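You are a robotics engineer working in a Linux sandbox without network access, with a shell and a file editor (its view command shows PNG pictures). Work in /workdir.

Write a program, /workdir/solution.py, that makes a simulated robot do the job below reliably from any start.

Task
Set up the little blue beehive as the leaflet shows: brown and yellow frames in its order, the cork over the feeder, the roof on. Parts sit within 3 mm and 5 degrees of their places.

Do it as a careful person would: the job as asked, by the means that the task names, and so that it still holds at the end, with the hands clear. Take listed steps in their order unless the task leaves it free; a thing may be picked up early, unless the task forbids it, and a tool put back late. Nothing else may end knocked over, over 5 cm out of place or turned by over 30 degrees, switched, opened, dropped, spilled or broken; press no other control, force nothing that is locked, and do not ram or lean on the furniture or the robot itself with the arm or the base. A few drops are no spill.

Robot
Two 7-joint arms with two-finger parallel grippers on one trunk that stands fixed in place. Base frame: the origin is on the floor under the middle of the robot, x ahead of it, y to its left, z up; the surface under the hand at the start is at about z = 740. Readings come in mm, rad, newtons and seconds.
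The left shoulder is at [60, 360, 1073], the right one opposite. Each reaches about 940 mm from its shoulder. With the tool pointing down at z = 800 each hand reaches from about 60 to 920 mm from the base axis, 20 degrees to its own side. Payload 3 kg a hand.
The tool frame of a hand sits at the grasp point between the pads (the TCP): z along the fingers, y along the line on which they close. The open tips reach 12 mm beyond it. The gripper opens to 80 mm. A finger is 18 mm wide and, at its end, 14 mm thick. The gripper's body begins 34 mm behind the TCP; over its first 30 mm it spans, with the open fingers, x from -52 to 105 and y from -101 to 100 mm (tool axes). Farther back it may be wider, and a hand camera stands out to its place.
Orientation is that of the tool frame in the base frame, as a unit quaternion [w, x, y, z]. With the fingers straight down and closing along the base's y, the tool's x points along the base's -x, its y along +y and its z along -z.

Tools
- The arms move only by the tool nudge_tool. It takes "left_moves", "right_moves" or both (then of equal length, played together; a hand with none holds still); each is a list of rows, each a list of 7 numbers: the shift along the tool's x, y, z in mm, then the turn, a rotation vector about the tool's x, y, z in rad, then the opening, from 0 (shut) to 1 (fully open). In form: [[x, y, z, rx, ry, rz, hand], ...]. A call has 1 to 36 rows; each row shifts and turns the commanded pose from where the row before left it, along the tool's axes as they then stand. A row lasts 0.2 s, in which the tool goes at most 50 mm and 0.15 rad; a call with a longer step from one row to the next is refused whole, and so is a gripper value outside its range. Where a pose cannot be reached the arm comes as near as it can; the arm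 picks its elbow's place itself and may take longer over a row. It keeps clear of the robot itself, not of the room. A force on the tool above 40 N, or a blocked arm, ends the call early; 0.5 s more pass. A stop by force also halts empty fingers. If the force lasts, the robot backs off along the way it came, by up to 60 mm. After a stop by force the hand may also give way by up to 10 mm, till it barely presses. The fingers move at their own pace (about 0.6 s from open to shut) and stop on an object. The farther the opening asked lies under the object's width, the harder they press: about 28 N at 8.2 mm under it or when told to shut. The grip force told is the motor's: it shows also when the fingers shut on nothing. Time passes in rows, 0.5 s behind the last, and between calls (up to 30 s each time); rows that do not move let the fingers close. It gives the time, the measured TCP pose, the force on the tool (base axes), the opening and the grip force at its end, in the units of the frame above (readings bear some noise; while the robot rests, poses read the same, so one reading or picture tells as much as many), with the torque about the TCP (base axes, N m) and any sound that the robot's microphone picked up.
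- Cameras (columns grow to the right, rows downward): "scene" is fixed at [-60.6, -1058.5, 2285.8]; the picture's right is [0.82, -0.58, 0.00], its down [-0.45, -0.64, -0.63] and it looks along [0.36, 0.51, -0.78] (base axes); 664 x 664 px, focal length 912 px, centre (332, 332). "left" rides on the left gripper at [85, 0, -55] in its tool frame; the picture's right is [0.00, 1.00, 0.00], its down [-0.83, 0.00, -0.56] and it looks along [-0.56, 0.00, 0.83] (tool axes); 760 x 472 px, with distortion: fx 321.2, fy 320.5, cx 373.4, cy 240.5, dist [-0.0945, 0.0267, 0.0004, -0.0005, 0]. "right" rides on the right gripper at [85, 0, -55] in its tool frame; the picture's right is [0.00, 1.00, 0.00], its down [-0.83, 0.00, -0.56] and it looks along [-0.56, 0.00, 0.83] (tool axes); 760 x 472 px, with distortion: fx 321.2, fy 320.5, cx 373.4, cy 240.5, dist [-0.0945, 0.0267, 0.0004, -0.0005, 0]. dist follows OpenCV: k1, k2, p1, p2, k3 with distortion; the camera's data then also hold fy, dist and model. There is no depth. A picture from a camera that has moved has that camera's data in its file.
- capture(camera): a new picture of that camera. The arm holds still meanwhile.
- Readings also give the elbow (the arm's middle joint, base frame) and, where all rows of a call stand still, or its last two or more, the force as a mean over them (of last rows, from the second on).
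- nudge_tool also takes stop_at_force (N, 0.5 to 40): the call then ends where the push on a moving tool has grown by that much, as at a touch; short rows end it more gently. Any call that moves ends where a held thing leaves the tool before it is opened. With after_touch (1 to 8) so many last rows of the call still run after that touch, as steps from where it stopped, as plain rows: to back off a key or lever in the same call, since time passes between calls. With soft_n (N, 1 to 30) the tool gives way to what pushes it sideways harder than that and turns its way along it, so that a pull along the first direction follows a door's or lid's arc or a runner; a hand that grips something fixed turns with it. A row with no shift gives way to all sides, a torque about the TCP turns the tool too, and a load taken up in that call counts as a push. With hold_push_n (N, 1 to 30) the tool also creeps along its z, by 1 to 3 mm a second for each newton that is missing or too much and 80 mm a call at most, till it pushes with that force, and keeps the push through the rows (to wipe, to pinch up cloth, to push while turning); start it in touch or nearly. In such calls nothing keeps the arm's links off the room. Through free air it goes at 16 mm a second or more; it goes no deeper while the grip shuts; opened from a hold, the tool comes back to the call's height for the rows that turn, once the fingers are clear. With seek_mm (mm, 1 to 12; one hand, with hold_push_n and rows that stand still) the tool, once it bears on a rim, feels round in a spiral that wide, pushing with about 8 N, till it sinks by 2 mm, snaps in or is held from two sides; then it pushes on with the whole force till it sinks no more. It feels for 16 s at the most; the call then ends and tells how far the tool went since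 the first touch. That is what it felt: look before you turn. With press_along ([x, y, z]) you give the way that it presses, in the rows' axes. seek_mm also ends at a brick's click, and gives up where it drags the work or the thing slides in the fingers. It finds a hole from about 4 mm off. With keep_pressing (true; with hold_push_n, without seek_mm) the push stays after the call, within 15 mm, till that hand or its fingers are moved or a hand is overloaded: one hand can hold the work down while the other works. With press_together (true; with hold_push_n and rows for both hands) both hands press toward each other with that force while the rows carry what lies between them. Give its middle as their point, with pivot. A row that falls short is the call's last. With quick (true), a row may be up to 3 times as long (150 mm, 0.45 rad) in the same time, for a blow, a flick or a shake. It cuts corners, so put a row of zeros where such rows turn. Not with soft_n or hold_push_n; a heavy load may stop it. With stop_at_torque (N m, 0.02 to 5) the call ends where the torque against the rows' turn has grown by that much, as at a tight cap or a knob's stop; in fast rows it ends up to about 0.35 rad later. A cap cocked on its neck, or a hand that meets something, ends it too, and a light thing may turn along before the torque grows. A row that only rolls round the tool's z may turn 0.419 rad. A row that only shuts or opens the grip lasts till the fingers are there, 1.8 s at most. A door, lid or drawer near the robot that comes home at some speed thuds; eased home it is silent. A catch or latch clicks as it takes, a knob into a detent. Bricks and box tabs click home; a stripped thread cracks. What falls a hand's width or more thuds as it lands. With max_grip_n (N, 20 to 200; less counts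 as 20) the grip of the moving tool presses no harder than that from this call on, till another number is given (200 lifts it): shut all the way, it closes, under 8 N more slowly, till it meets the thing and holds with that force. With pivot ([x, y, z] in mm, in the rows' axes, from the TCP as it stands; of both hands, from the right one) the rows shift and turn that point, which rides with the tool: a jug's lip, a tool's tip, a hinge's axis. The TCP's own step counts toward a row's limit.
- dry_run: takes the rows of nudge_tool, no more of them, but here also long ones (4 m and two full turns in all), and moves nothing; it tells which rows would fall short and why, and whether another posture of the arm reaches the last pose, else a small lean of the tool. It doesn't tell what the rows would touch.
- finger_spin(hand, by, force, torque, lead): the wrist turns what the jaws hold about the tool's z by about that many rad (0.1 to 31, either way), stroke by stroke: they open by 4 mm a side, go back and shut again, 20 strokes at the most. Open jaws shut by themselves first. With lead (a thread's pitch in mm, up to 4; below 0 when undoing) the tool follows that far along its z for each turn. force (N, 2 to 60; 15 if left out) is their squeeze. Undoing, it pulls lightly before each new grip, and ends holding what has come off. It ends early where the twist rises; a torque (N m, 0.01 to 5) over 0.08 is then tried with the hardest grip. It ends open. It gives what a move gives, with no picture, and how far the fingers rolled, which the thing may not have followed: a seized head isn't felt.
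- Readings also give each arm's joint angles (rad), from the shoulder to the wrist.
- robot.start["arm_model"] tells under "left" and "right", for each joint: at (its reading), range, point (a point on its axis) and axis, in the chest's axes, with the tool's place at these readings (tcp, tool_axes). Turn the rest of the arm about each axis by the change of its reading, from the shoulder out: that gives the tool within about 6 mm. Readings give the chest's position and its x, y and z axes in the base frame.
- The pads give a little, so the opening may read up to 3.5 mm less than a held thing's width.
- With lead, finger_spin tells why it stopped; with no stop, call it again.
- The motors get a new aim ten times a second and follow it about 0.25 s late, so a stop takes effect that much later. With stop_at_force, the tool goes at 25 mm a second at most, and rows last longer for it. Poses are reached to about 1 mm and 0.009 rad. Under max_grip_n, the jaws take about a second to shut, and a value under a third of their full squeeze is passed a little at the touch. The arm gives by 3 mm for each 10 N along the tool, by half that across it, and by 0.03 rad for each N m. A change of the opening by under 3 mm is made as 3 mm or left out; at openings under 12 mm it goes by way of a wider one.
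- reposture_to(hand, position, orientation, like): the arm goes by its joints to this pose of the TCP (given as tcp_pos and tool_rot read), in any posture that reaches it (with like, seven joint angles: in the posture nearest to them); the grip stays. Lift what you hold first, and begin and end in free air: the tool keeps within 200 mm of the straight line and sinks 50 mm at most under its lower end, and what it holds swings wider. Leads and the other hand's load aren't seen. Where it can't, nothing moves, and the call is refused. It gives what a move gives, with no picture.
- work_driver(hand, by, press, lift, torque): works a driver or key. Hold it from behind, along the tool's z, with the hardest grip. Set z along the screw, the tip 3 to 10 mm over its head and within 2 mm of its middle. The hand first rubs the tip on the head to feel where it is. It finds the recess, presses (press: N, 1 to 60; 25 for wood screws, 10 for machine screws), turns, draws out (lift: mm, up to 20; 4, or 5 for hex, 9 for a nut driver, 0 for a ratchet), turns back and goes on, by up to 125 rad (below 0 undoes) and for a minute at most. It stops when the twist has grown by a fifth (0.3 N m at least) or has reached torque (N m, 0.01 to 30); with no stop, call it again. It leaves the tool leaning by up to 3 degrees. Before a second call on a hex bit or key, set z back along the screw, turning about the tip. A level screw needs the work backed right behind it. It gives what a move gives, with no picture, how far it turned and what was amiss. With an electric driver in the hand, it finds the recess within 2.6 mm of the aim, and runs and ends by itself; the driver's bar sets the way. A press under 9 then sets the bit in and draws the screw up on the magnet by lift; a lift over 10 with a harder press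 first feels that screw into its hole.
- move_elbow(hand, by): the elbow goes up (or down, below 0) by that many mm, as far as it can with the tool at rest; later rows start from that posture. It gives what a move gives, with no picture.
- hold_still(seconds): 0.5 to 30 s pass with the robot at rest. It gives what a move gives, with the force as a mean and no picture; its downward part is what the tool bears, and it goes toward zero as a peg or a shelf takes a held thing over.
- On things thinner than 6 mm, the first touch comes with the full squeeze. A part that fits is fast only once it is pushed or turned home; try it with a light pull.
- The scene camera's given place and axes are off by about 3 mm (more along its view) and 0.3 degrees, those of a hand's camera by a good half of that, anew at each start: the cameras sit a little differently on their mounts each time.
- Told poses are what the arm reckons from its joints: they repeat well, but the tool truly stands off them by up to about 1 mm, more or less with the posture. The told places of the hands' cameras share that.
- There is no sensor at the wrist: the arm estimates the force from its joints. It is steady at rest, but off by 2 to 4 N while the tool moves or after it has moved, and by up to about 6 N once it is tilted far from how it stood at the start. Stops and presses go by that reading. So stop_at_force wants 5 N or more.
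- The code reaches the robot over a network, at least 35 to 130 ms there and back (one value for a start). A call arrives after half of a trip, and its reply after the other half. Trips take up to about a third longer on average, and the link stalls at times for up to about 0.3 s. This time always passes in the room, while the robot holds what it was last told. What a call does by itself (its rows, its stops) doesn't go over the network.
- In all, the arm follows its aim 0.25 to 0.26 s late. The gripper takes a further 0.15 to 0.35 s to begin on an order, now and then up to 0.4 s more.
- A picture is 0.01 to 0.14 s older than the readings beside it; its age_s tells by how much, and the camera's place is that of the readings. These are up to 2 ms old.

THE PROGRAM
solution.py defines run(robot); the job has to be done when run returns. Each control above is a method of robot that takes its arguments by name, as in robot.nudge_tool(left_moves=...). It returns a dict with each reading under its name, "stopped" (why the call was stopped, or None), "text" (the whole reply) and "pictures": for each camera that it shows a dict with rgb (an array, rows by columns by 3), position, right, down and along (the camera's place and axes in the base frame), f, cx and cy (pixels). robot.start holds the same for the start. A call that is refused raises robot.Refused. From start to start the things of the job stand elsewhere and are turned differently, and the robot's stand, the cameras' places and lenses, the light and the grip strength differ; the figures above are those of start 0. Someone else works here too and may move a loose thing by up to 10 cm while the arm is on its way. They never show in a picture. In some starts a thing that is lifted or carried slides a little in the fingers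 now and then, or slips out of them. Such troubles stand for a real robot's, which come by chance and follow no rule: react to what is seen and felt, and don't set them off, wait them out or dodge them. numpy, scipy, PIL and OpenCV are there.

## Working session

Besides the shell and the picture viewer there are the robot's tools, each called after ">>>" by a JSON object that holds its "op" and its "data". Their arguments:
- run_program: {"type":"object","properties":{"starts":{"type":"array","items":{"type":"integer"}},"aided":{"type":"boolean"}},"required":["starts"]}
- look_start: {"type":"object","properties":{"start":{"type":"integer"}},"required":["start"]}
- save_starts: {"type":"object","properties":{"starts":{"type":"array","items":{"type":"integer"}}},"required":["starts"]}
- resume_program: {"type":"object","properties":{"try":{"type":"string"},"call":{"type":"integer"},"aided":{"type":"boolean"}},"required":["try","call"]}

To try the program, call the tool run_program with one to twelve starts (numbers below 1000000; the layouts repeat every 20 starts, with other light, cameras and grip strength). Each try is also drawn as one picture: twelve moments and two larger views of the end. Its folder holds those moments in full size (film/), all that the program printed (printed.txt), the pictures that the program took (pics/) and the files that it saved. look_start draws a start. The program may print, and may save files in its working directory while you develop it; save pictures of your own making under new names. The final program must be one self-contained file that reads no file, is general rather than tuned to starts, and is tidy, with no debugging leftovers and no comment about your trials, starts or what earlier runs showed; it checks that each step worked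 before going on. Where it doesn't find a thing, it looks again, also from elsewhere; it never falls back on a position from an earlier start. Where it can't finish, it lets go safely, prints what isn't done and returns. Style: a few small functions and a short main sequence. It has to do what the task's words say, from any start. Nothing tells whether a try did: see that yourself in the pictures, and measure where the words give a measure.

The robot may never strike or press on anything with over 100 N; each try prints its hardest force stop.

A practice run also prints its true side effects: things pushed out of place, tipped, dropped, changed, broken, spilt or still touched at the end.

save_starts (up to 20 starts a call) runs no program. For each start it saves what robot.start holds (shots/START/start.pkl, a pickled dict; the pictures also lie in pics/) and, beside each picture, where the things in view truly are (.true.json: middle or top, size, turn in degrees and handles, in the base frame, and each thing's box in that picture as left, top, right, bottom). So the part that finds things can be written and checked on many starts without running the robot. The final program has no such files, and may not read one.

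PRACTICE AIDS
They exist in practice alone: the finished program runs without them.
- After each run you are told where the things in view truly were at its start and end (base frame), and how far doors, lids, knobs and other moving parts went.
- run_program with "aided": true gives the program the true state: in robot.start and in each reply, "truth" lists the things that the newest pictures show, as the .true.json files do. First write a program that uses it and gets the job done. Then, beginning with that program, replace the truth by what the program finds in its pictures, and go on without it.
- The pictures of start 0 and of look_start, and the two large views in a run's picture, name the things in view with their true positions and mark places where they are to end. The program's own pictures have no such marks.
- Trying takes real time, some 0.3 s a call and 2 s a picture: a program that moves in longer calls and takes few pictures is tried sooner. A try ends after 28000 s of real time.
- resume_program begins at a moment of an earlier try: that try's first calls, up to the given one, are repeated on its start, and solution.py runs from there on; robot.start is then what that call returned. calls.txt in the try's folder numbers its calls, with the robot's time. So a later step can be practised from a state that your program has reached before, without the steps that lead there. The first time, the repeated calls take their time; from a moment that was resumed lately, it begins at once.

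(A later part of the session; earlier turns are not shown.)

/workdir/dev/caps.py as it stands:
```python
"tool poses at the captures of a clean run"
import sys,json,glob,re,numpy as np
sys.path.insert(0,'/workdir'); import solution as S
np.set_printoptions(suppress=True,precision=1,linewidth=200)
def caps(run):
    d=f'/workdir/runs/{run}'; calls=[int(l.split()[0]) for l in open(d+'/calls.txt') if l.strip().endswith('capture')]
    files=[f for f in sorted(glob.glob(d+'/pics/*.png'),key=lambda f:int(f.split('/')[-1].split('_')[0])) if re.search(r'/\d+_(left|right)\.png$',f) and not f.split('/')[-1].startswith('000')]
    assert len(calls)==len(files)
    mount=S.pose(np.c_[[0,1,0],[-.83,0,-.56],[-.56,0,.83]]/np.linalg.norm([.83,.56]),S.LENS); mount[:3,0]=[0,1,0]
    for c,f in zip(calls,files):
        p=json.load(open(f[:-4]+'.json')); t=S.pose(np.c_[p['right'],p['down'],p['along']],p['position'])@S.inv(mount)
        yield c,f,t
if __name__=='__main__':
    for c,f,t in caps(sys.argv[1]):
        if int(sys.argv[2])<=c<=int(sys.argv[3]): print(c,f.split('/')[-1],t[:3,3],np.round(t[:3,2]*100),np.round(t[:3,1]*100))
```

View /tmp/a.jpg

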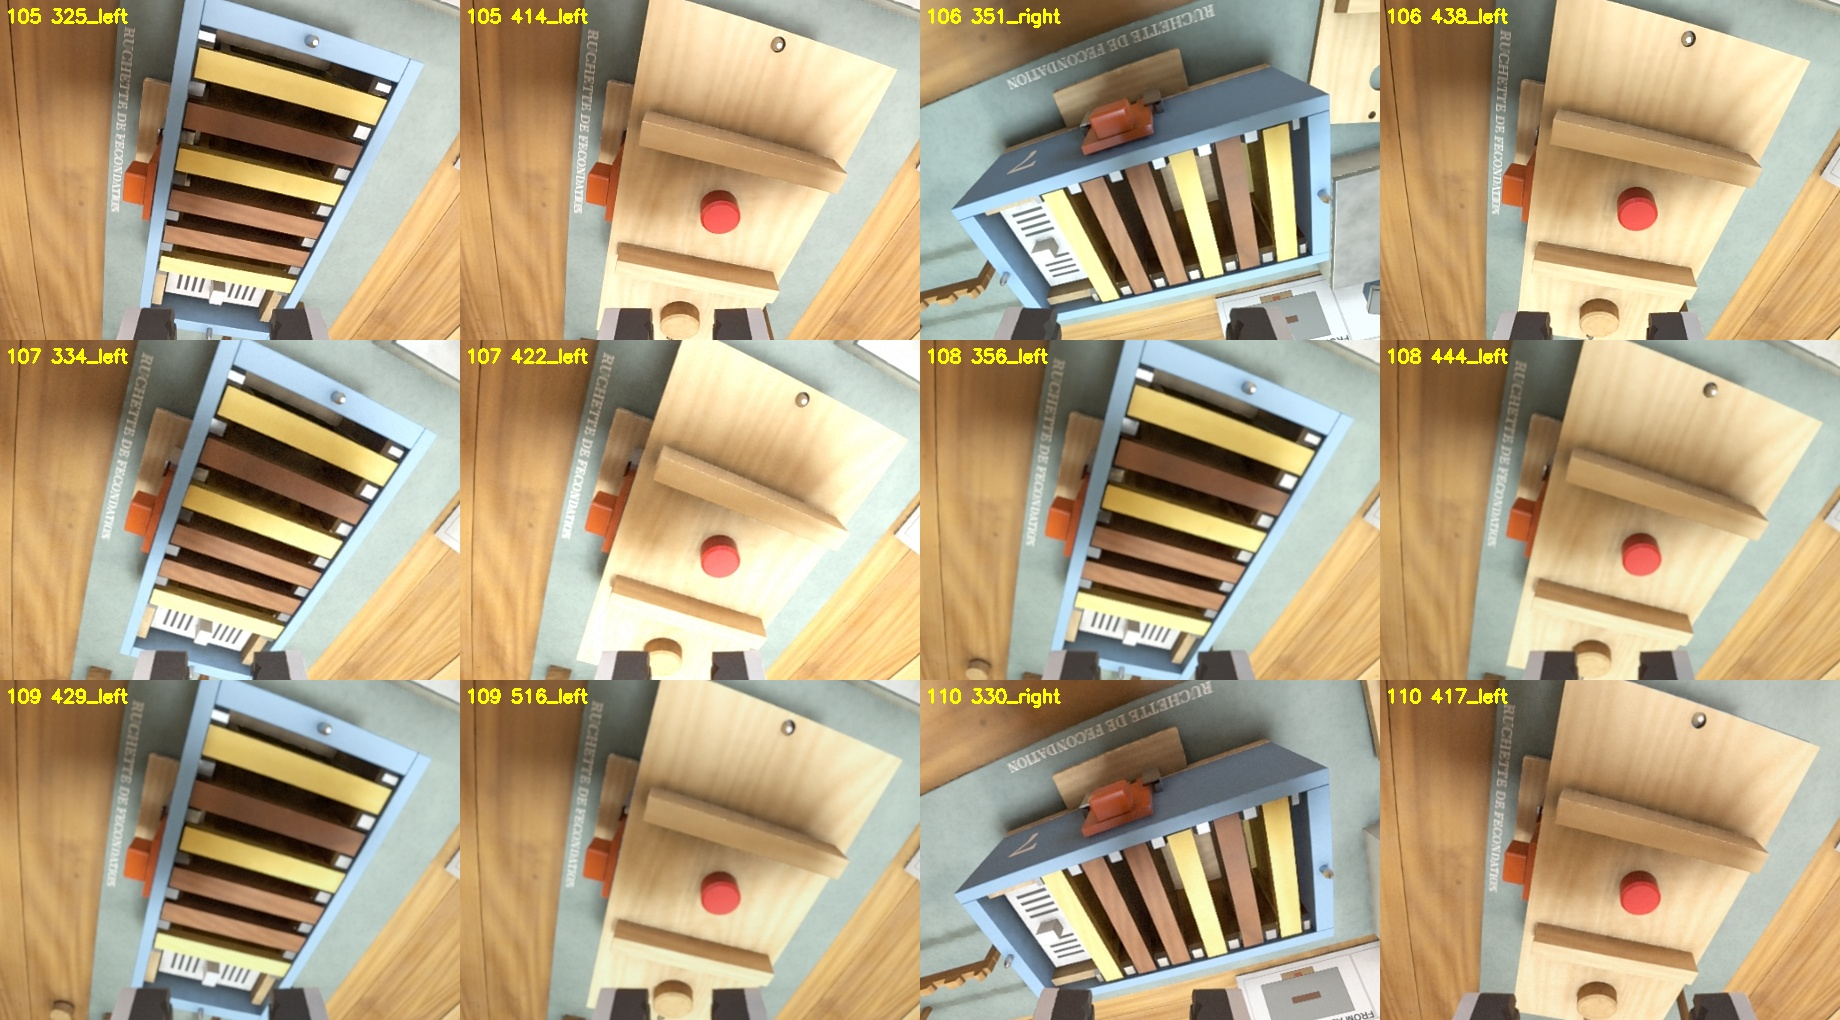

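View /tmp/b.jpg

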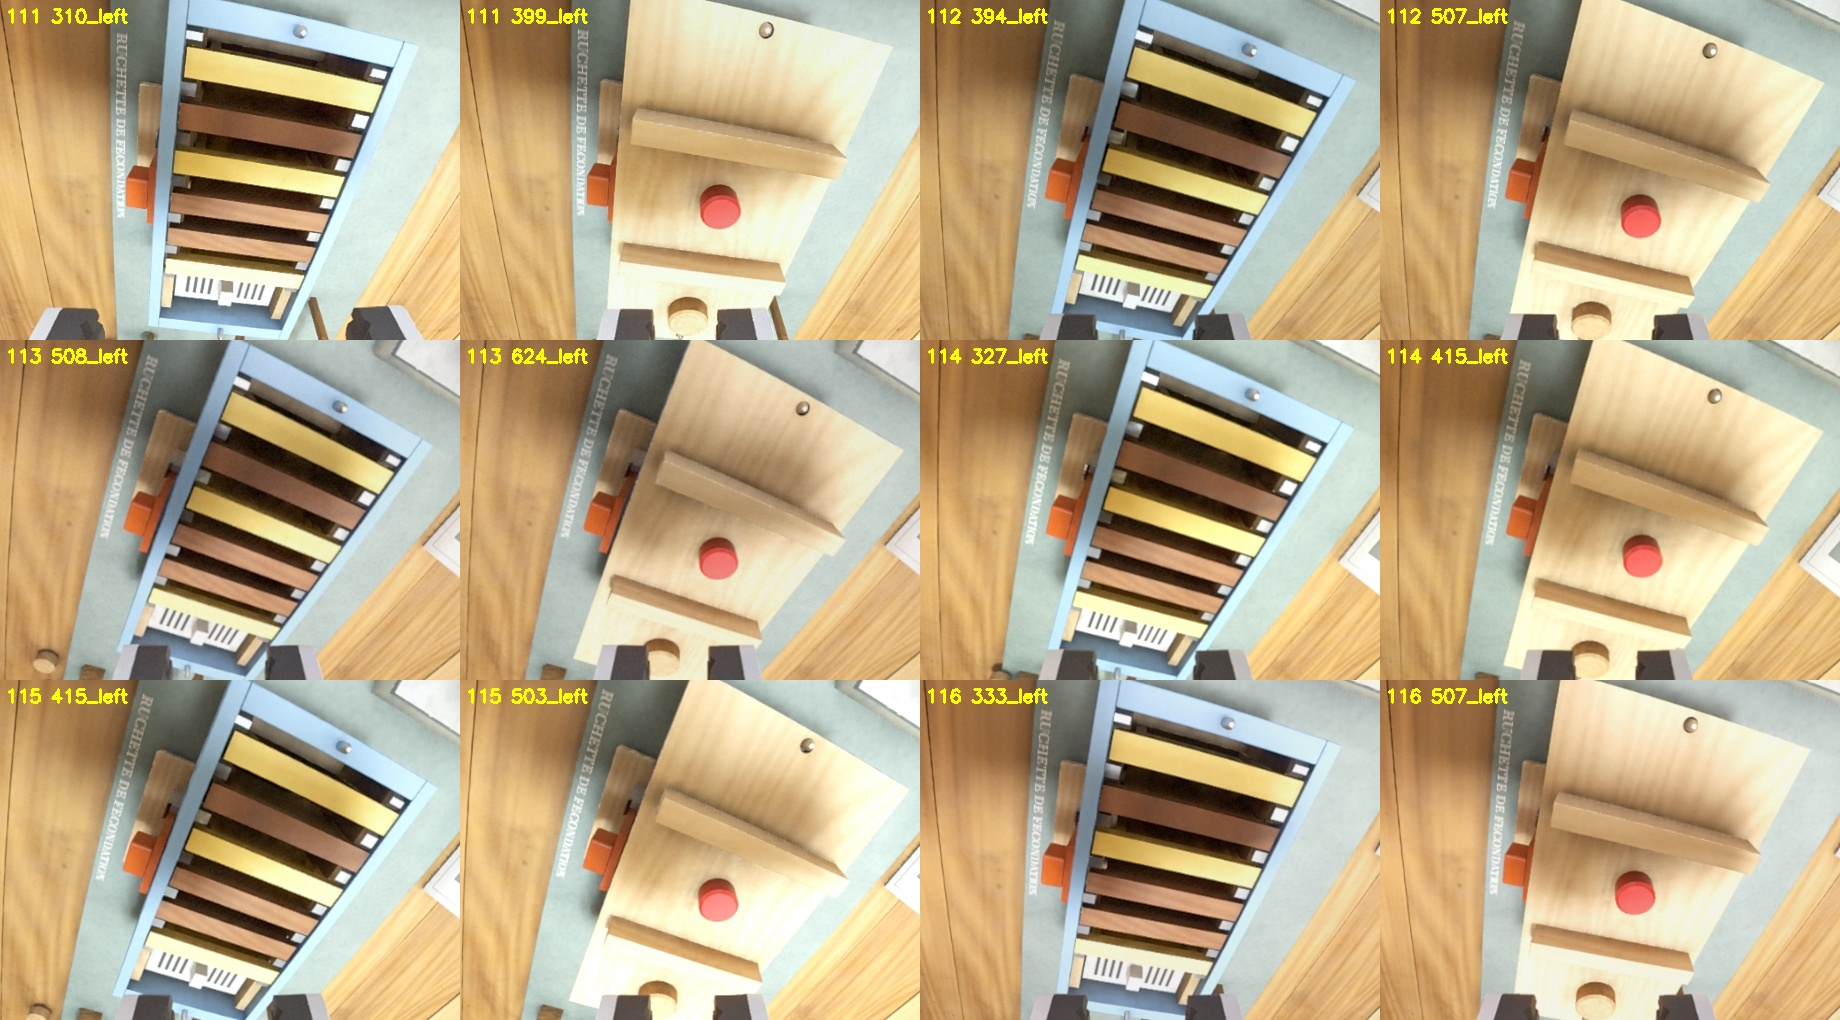

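```bash
cd /workdir/dev; export OMP_NUM_THREADS=1; timeout 560 python3 measure2.py 036 2>&1
```

```text
105 ['325_left', '323_left', '315_left'] hive [0.2 0.2 0.3] fe(-0.4,2.6,1.1;0.8) br(-0.8,-0.2,0.3;0.3) br(-0.8,0.0,0.7;0.8) br(0.3,0.0,-0.1;1.6) ye(0.8,-0.7,0.2;0.7) ye(0.3,0.4,-0.1;0.8) ye(0.7,-0.6,-1.0;0.7) en(-1.4,0.7,-0.2;0.9)
105 ['414_left', '412_left', '402_right', '400_right'] cr(-0.8,0.1,0.8;0.4) co(-0.7,-0.6,0.8;1.2) qu(-1.0,1.2,0.4;1.3)
106 ['351_right', '349_right', '337_left'] hive [ 0.1 -0.6  0.2] fe(-0.4,0.7,0.8;0.5) br(-0.6,-0.1,-0.0;0.7) br(-0.9,0.3,-0.1;0.3) br(-0.3,-0.5,0.1;0.6) ye(0.3,-0.2,-0.2;1.3) ye(0.5,-0.3,-0.4;0.4) ye(-0.2,-0.1,-0.4;0.4) en(-1.2,-0.8,-0.3;1.3)
106 ['438_left', '436_left', '427_right', '425_right'] cr(0.2,0.4,0.7;0.4) co(0.4,0.5,0.7;1.1) qu(1.1,1.7,0.5;1.0)
107 ['334_left', '332_left', '323_left'] hive [-1.   0.   0.3] fe(-0.2,0.9,1.2;0.7) br(-0.8,0.2,0.4;1.4) br(-1.1,0.7,0.9;1.9) br(-0.8,0.1,0.1;0.6) ye(0.5,-0.1,-0.4;0.5) ye(-1.0,-0.3,0.3;0.9) ye(0.3,0.1,-0.2;3.2) en(0.3,0.7,-0.5;0.9)
107 ['422_left', '420_left', '412_left', '404_right'] cr(-0.3,0.7,0.9;0.2) co(-0.7,0.4,0.3;1.6) qu(-0.6,0.6,0.5;1.1)
108 ['356_left', '354_left', '343_left'] hive [0.6 1.3 0.2] fe(-0.0,1.7,1.1;1.0) br(-0.1,0.1,1.0;0.7) br(-0.9,0.7,1.0;0.9) br(-0.7,0.2,0.0;0.8) ye(0.2,-0.4,0.1;0.8) ye(-0.7,0.9,1.3;1.4) ye(0.2,0.1,-0.1;1.2) en(-0.1,-0.3,-0.2;1.3)
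108 ['444_left', '442_left', '433_right', '431_right'] cr(-1.2,0.5,1.0;0.2) co(-0.8,0.0,1.1;1.5) qu(-0.4,0.3,0.6;1.3)
109 ['429_left', '427_left', '417_left'] hive [-0.4  3.   0.2] fe(0.2,1.6,1.4;0.5) br(-0.6,-0.1,1.2;0.8) br(-0.7,1.0,1.0;0.8) br(0.1,0.2,-0.2;0.2) ye(-0.3,0.0,0.3;0.4) ye(-0.6,1.1,1.6;1.2) ye(-1.4,0.4,-0.0;2.1) en(-0.3,0.4,-0.1;1.3)
109 ['516_left', '514_left', '505_right', '503_right'] cr(0.6,0.4,0.9;0.2) co(1.3,1.2,1.0;2.2) qu(0.9,0.9,0.4;0.8)
110 ['330_right', '328_right', '317_right'] hive [ 0.8 -0.6  0.1] fe(-0.6,2.1,0.8;0.3) br(-1.1,-0.3,0.6;0.6) br(-1.3,-0.7,1.0;0.7) br(-1.0,-0.4,1.0;1.5) ye(-0.3,-0.3,0.3;0.9) ye(0.3,-0.2,-0.2;1.5) ye(0.0,-0.3,0.0;1.9) en(-0.2,-0.5,0.3;0.9)
110 ['417_left', '415_left', '406_right', '404_right'] cr(0.2,-1.2,1.4;0.2) co(0.4,-0.9,1.3;1.4) qu(1.0,-0.9,1.1;1.0)
111 ['310_left', '308_left', '267_right'] hive [-1.3 -0.7  0. ] fe(-0.5,0.9,1.3;0.8) br(-1.0,-0.1,0.7;0.5) br(-1.1,-0.0,0.8;0.8) br(-1.1,-0.1,0.6;1.7) ye(-0.7,-0.6,0.9;0.6) ye(-0.6,0.5,0.6;1.0) ye(0.7,-0.1,-0.6;1.0) en(-0.1,0.9,0.4;0.3)
111 ['399_left', '397_left', '387_right', '385_right'] cr(0.1,0.2,1.1;0.3) co(0.1,1.0,1.2;1.7) qu(-0.1,0.5,0.8;1.5)
112 ['394_left', '392_left', '381_left'] hive [-0.5  1.4  0.1] fe(-0.6,0.5,1.2;0.7) br(-0.2,0.5,0.8;0.3) br(-0.8,0.4,1.1;1.0) br(-1.1,0.5,0.4;0.7) ye(-0.0,-0.3,0.3;0.6) ye(-0.2,0.7,1.0;1.1) ye(0.0,0.5,-0.3;0.9) en(-0.2,0.8,0.2;0.9)
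112 ['507_left', '505_left', '497_left', '491_left'] cr(-0.6,-0.0,1.1;0.1) co(-1.2,0.1,1.0;1.7) qu(-0.5,0.1,0.8;0.6)
113 ['508_left', '506_left', '462_left'] hive [-0.1  1.6  0.3] fe(-0.3,0.0,0.6;0.2) br(-0.1,0.1,0.6;1.0) br(-0.7,1.0,0.9;2.5) br(-0.2,0.1,-0.1;0.6) ye(0.4,-0.5,-0.2;0.9) ye(-0.6,0.3,1.1;1.2) ye(1.1,-0.0,-0.9;0.4) en(-1.6,-0.6,-0.3;2.8)
113 ['624_left', '622_left', '614_left', '607_right'] cr(-0.2,-0.6,1.1;0.2) co(-0.1,-0.3,0.8;2.1) qu(-0.8,-0.0,0.6;0.8)
114 ['327_left', '325_left', '314_left'] hive [-0.6 -0.1  0.4] fe(-0.5,0.8,1.5;0.1) br(-0.5,0.0,0.3;0.9) br(-1.0,0.7,0.8;1.0) br(-0.8,0.1,-0.2;0.5) ye(0.4,0.2,0.0;1.0) ye(-0.9,0.3,1.2;1.0) ye(-0.2,0.3,-0.1;0.7) en(0.1,0.6,-0.0;0.4)
114 ['415_left', '413_left', '404_right', '401_right'] cr(0.5,0.2,0.8;0.3) co(1.5,0.3,0.6;0.9) qu(1.3,0.5,0.3;0.7)
115 ['415_left', '413_left', '403_left'] hive [0.1 1.9 0.9] fe(0.0,1.5,1.0;0.8) br(-0.2,0.3,1.0;1.7) br(-0.7,0.3,0.8;0.4) br(-0.8,0.4,0.3;0.6) ye(-0.2,0.1,0.9;0.6) ye(-0.4,0.1,1.0;0.7) ye(0.9,-0.4,-0.4;0.3) en(-0.1,1.2,-0.0;2.1)
115 ['503_left', '501_left', '492_left', '485_right'] cr(-0.6,-0.8,1.2;0.2) co(-0.3,-1.7,1.1;1.8) qu(-0.9,-1.1,0.3;0.1)
116 ['333_left', '331_left', '322_left'] hive [-0.1 -0.3  0.1] fe(-0.5,-1.3,1.6;0.2) br(-1.2,-0.6,1.0;0.4) br(-0.7,0.9,1.4;0.6) br(-1.0,0.6,0.8;2.0) ye(0.4,-0.7,0.8;0.4) ye(0.3,0.3,0.2;0.6) ye(-0.5,0.2,0.1;0.4) en(-0.5,1.6,0.5;0.6)
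116 ['507_left', '505_left', '495_right', '493_right'] cr(-1.4,0.6,1.7;0.3) co(-0.6,0.7,1.6;2.4) qu(-1.0,1.9,1.0;1.3)
```

```bash
cd /workdir/dev; export OMP_NUM_THREADS=1; python3 caps.py 036_start115 1 400 | awk '{$1=$1};1' | cut -d']' -f1 | tr '\n' ';' | fold -w 220; echo; python3 - <<'E'
import cv2,numpy as np,glob
ims=[]
for n in range(105,117):
    im=cv2.imread(sorted(glob.glob(f'/workdir/runs/036_start{n}/film/*.png'))[-1]); im=cv2.resize(im,(450,450))
    cv2.putText(im,str(n),(5,26),0,.9,(0,255,255),2); ims.append(im)
cv2.imwrite('/tmp/c.jpg',np.vstack([np.hstack(ims[i:i+4]) for i in (0,4,8)]))
E
```

```text
3 004_left.png [ 570.8 400.8 1090.4;5 006_left.png [ 569.5 130.2 1090.9;8 010_right.png [ 570.6 -398.6 1090.1;10 013_right.png [ 569.6 -128.7 1088.9;12 016_right.png [ 643.7 121.2 1009.3;14 018_right.png [ 662.6 73. 1009
.8;16 021_right.png [ 709.3 70.4 1009.9;19 025_left.png [ 646. 89.2 1009.9;21 028_left.png [ 653.4 142.5 1010.1;23 030_left.png [ 704.9 154.2 1009.9;25 033_left.png [591.2 -27.7 950.1;27 035_left.png [564.5 -60.3 949.8;3
3 043_right.png [566.4 -36.8 860.7;38 050_right.png [675.6 37. 962.7;41 054_right.png [675.8 37.5 882.3;44 057_right.png [675.5 37.8 842.2;48 062_right.png [685.5 22.7 949.9;50 065_right.png [701.1 -3.9 949.7;52 067_righ
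t.png [ 492.7 -147.7 949.8;54 070_right.png [ 517.7 -209. 950.5;60 077_left.png [ 529.3 -169.2 805.2;66 084_left.png [705.7 18.3 910. ;69 088_left.png [704.4 17.8 871.7;72 091_left.png [705.1 18.1 860.8;76 096_left.png [
703.4 21.2 961.5;78 098_left.png [701. 16.6 961.6;80 101_left.png [766.2 -65.9 942.8;82 103_left.png [749.6 -91. 944.2;88 110_right.png [ 773.7 -103.9 887.3;93 116_right.png [701.1 180.8 986.5;96 119_right.png [703.1 179
.8 893.2;99 123_right.png [704.3 180.4 889.1;101 125_right.png [704.7 179.6 892.9;104 128_right.png [704.7 178.1 889.5;106 130_right.png [705.3 178.5 892.7;109 133_right.png [705.8 181.3 889.6;111 136_right.png [706.2 18
0.9 893. ;114 139_right.png [705.4 179.9 889.3;116 141_right.png [705.4 180.9 893.1;119 144_right.png [705.4 179.1 889.4;121 146_right.png [705.3 179.3 893.2;124 150_right.png [705.3 181.9 889.6;126 152_right.png [705.6 
181. 893.4;129 155_right.png [706. 181.6 889.3;131 157_right.png [707.2 180.8 892.5;134 160_right.png [707.6 179.2 891.1;136 162_right.png [708.2 179.7 892.4;139 166_right.png [705.5 179. 888.5;141 168_right.png [706.3 1
78.3 893.2;144 171_right.png [704.9 180.4 875.5;149 177_left.png [698.7 198. 968.6;151 179_left.png [691. 171.1 969.4;154 183_right.png [ 776.6 -132.2 949.4;156 185_right.png [ 786. -162.6 950.4;161 190_right.png [ 785.6
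 -144.5 889. ;166 196_right.png [705.5 118.9 984.6;169 199_right.png [705.8 118.7 893.4;172 202_right.png [706.3 118.2 875.3;177 208_left.png [698.7 136.5 969.5;179 210_left.png [688.8 110.7 969.7;182 214_right.png [ 779
.7 -172.6 950.5;184 216_right.png [ 785.1 -201.3 949.5;189 222_right.png [ 790.9 -183.9 889. ;194 227_right.png [707.1 88.7 983.8;197 230_right.png [708.3 87.3 892.5;200 233_right.png [707.4 86.8 884.6;204 238_right.png 
[687. 90.9 968.2;206 240_right.png [703.8 67.4 969. ;208 242_right.png [ 778.7 -210.7 949.8;210 244_right.png [ 784.2 -241.3 950. ;215 250_right.png [ 759.4 -223.9 888.4;220 255_right.png [687.5 211.5 986.7;223 258_right
.png [688.7 211.9 895.9;226 261_right.png [689.8 211.9 888.1;231 267_left.png [699.6 228.7 971. ;233 269_left.png [692.3 200.6 968.7;236 272_right.png [ 780.4 -249.5 949. ;238 275_right.png [ 783.2 -280.8 950.2;243 280_r
ight.png [ 780. -265.3 887.6;248 285_right.png [705.2 150.1 985.9;251 289_right.png [705.9 148.6 893.4;254 292_right.png [706.7 148.6 884.9;259 297_left.png [699.5 167.6 969.8;261 299_left.png [690.1 140.8 969. ;264 303_
right.png [ 782. -290.3 949.6;266 305_right.png [ 781.8 -319.8 950.6;271 310_right.png [ 791.3 -304.8 889. ;276 315_right.png [705.1 57. 985.5;279 319_right.png [706.6 56.2 891.6;282 322_right.png [707.1 56.9 883.8;286 3
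26_right.png [686.6 61.1 967.8;288 328_right.png [702.9 36.6 969. ;290 330_right.png [ 637.2 -114.8 949.2;292 332_right.png [ 659.3 -176.9 949.8;294 335_right.png [ 571. -398.9 1090.5;296 337_right.png [ 571.4 -129.7 108
9.4;298 339_right.png [ 637.1 -114.1 949.6;300 341_right.png [ 660.5 -176.5 949.9;309 351_left.png [ 571.2 399.5 1090.3;311 353_left.png [ 569.2 130.4 1090.2;314 356_right.png [ 570.1 -398.4 1089.7;316 358_right.png [ 56
9.8 -129.1 1089.8;318 361_right.png [ 681.4 67.1 1008.7;320 363_right.png [ 642.3 120.3 1009.7;322 365_right.png [ 543.8 -137.2 950.4;324 367_right.png [ 594.2 -182.3 950.1;332 376_right.png [ 589.6 -126.1 810. ;337 381_
right.png [ 520.2 -17.7 1026.4;339 383_left.png [ 523. 38.6 1061.1;348 393_left.png [607.3 113.2 909.9;351 396_left.png [617.8 112.5 901.2;354 399_left.png [617.2 112.7 851.7;358 403_left.png [619.1 132. 958.2;360 405_le
ft.png [605.1 104.6 957.5;362 407_left.png [546.4 510.5 950.8;364 409_left.png [559.3 453.5 950.7;368 413_left.png [ 647. 94.2 1010.4;370 415_left.png [ 671.4 154.5 1010.6;373 419_left.png [559.4 464.5 812.9;378 424_left
.png [707.1 81.7 939.5;381 427_left.png [707.7 82. 916.4;384 430_left.png [706.2 80.9 898.6;388 434_left.png [ 705.5 116.3 1001.3;390 436_left.png [ 703.2 109.9 1001.6;393 439_right.png [ 497.6 -247.7 949.4;395 442_right
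.png [ 508.6 -318.3 949.8;400 447_right.png [ 536.3 -279.3 796.3;
```

View /tmp/c.jpg

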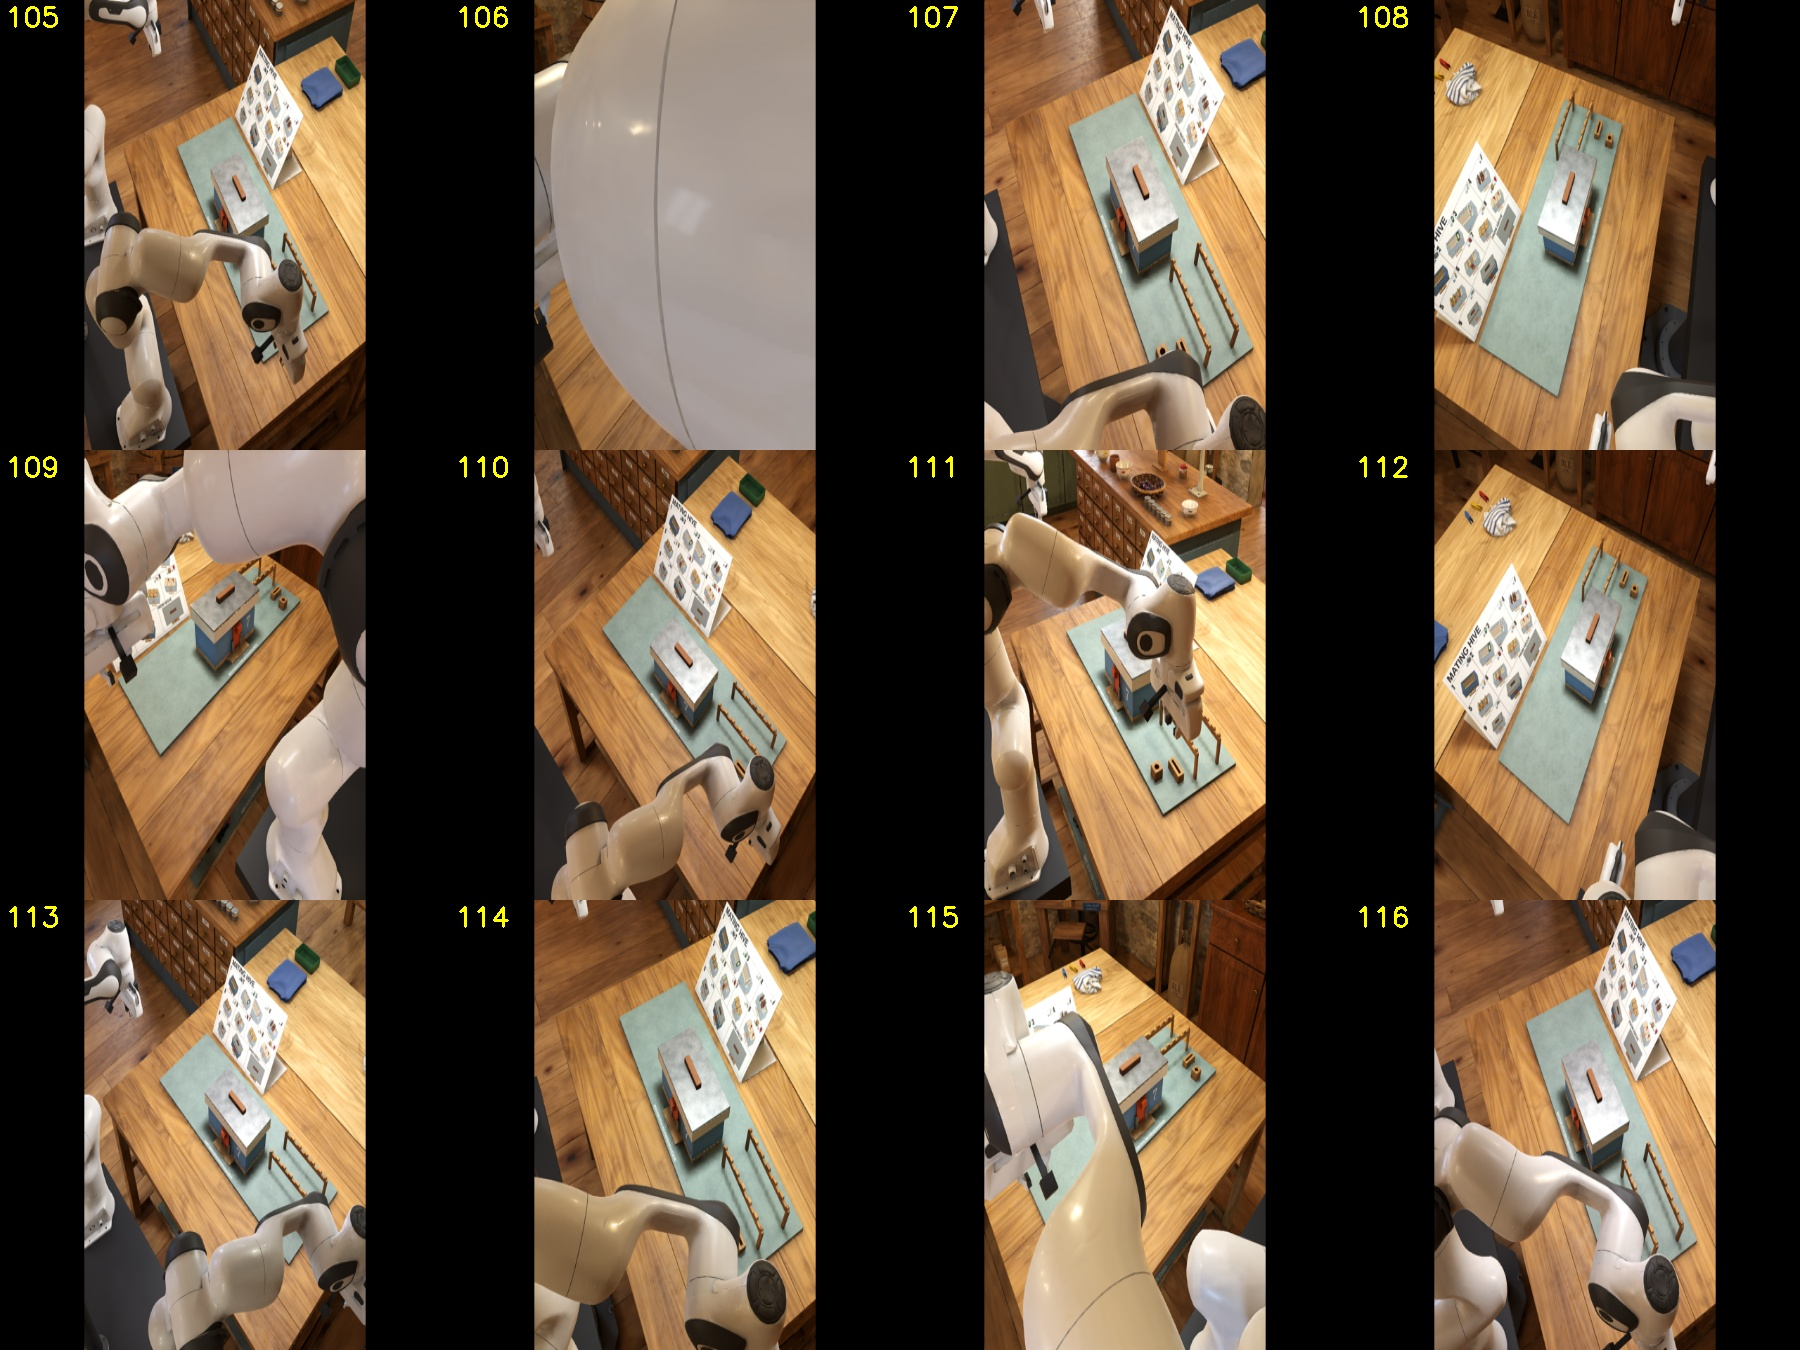

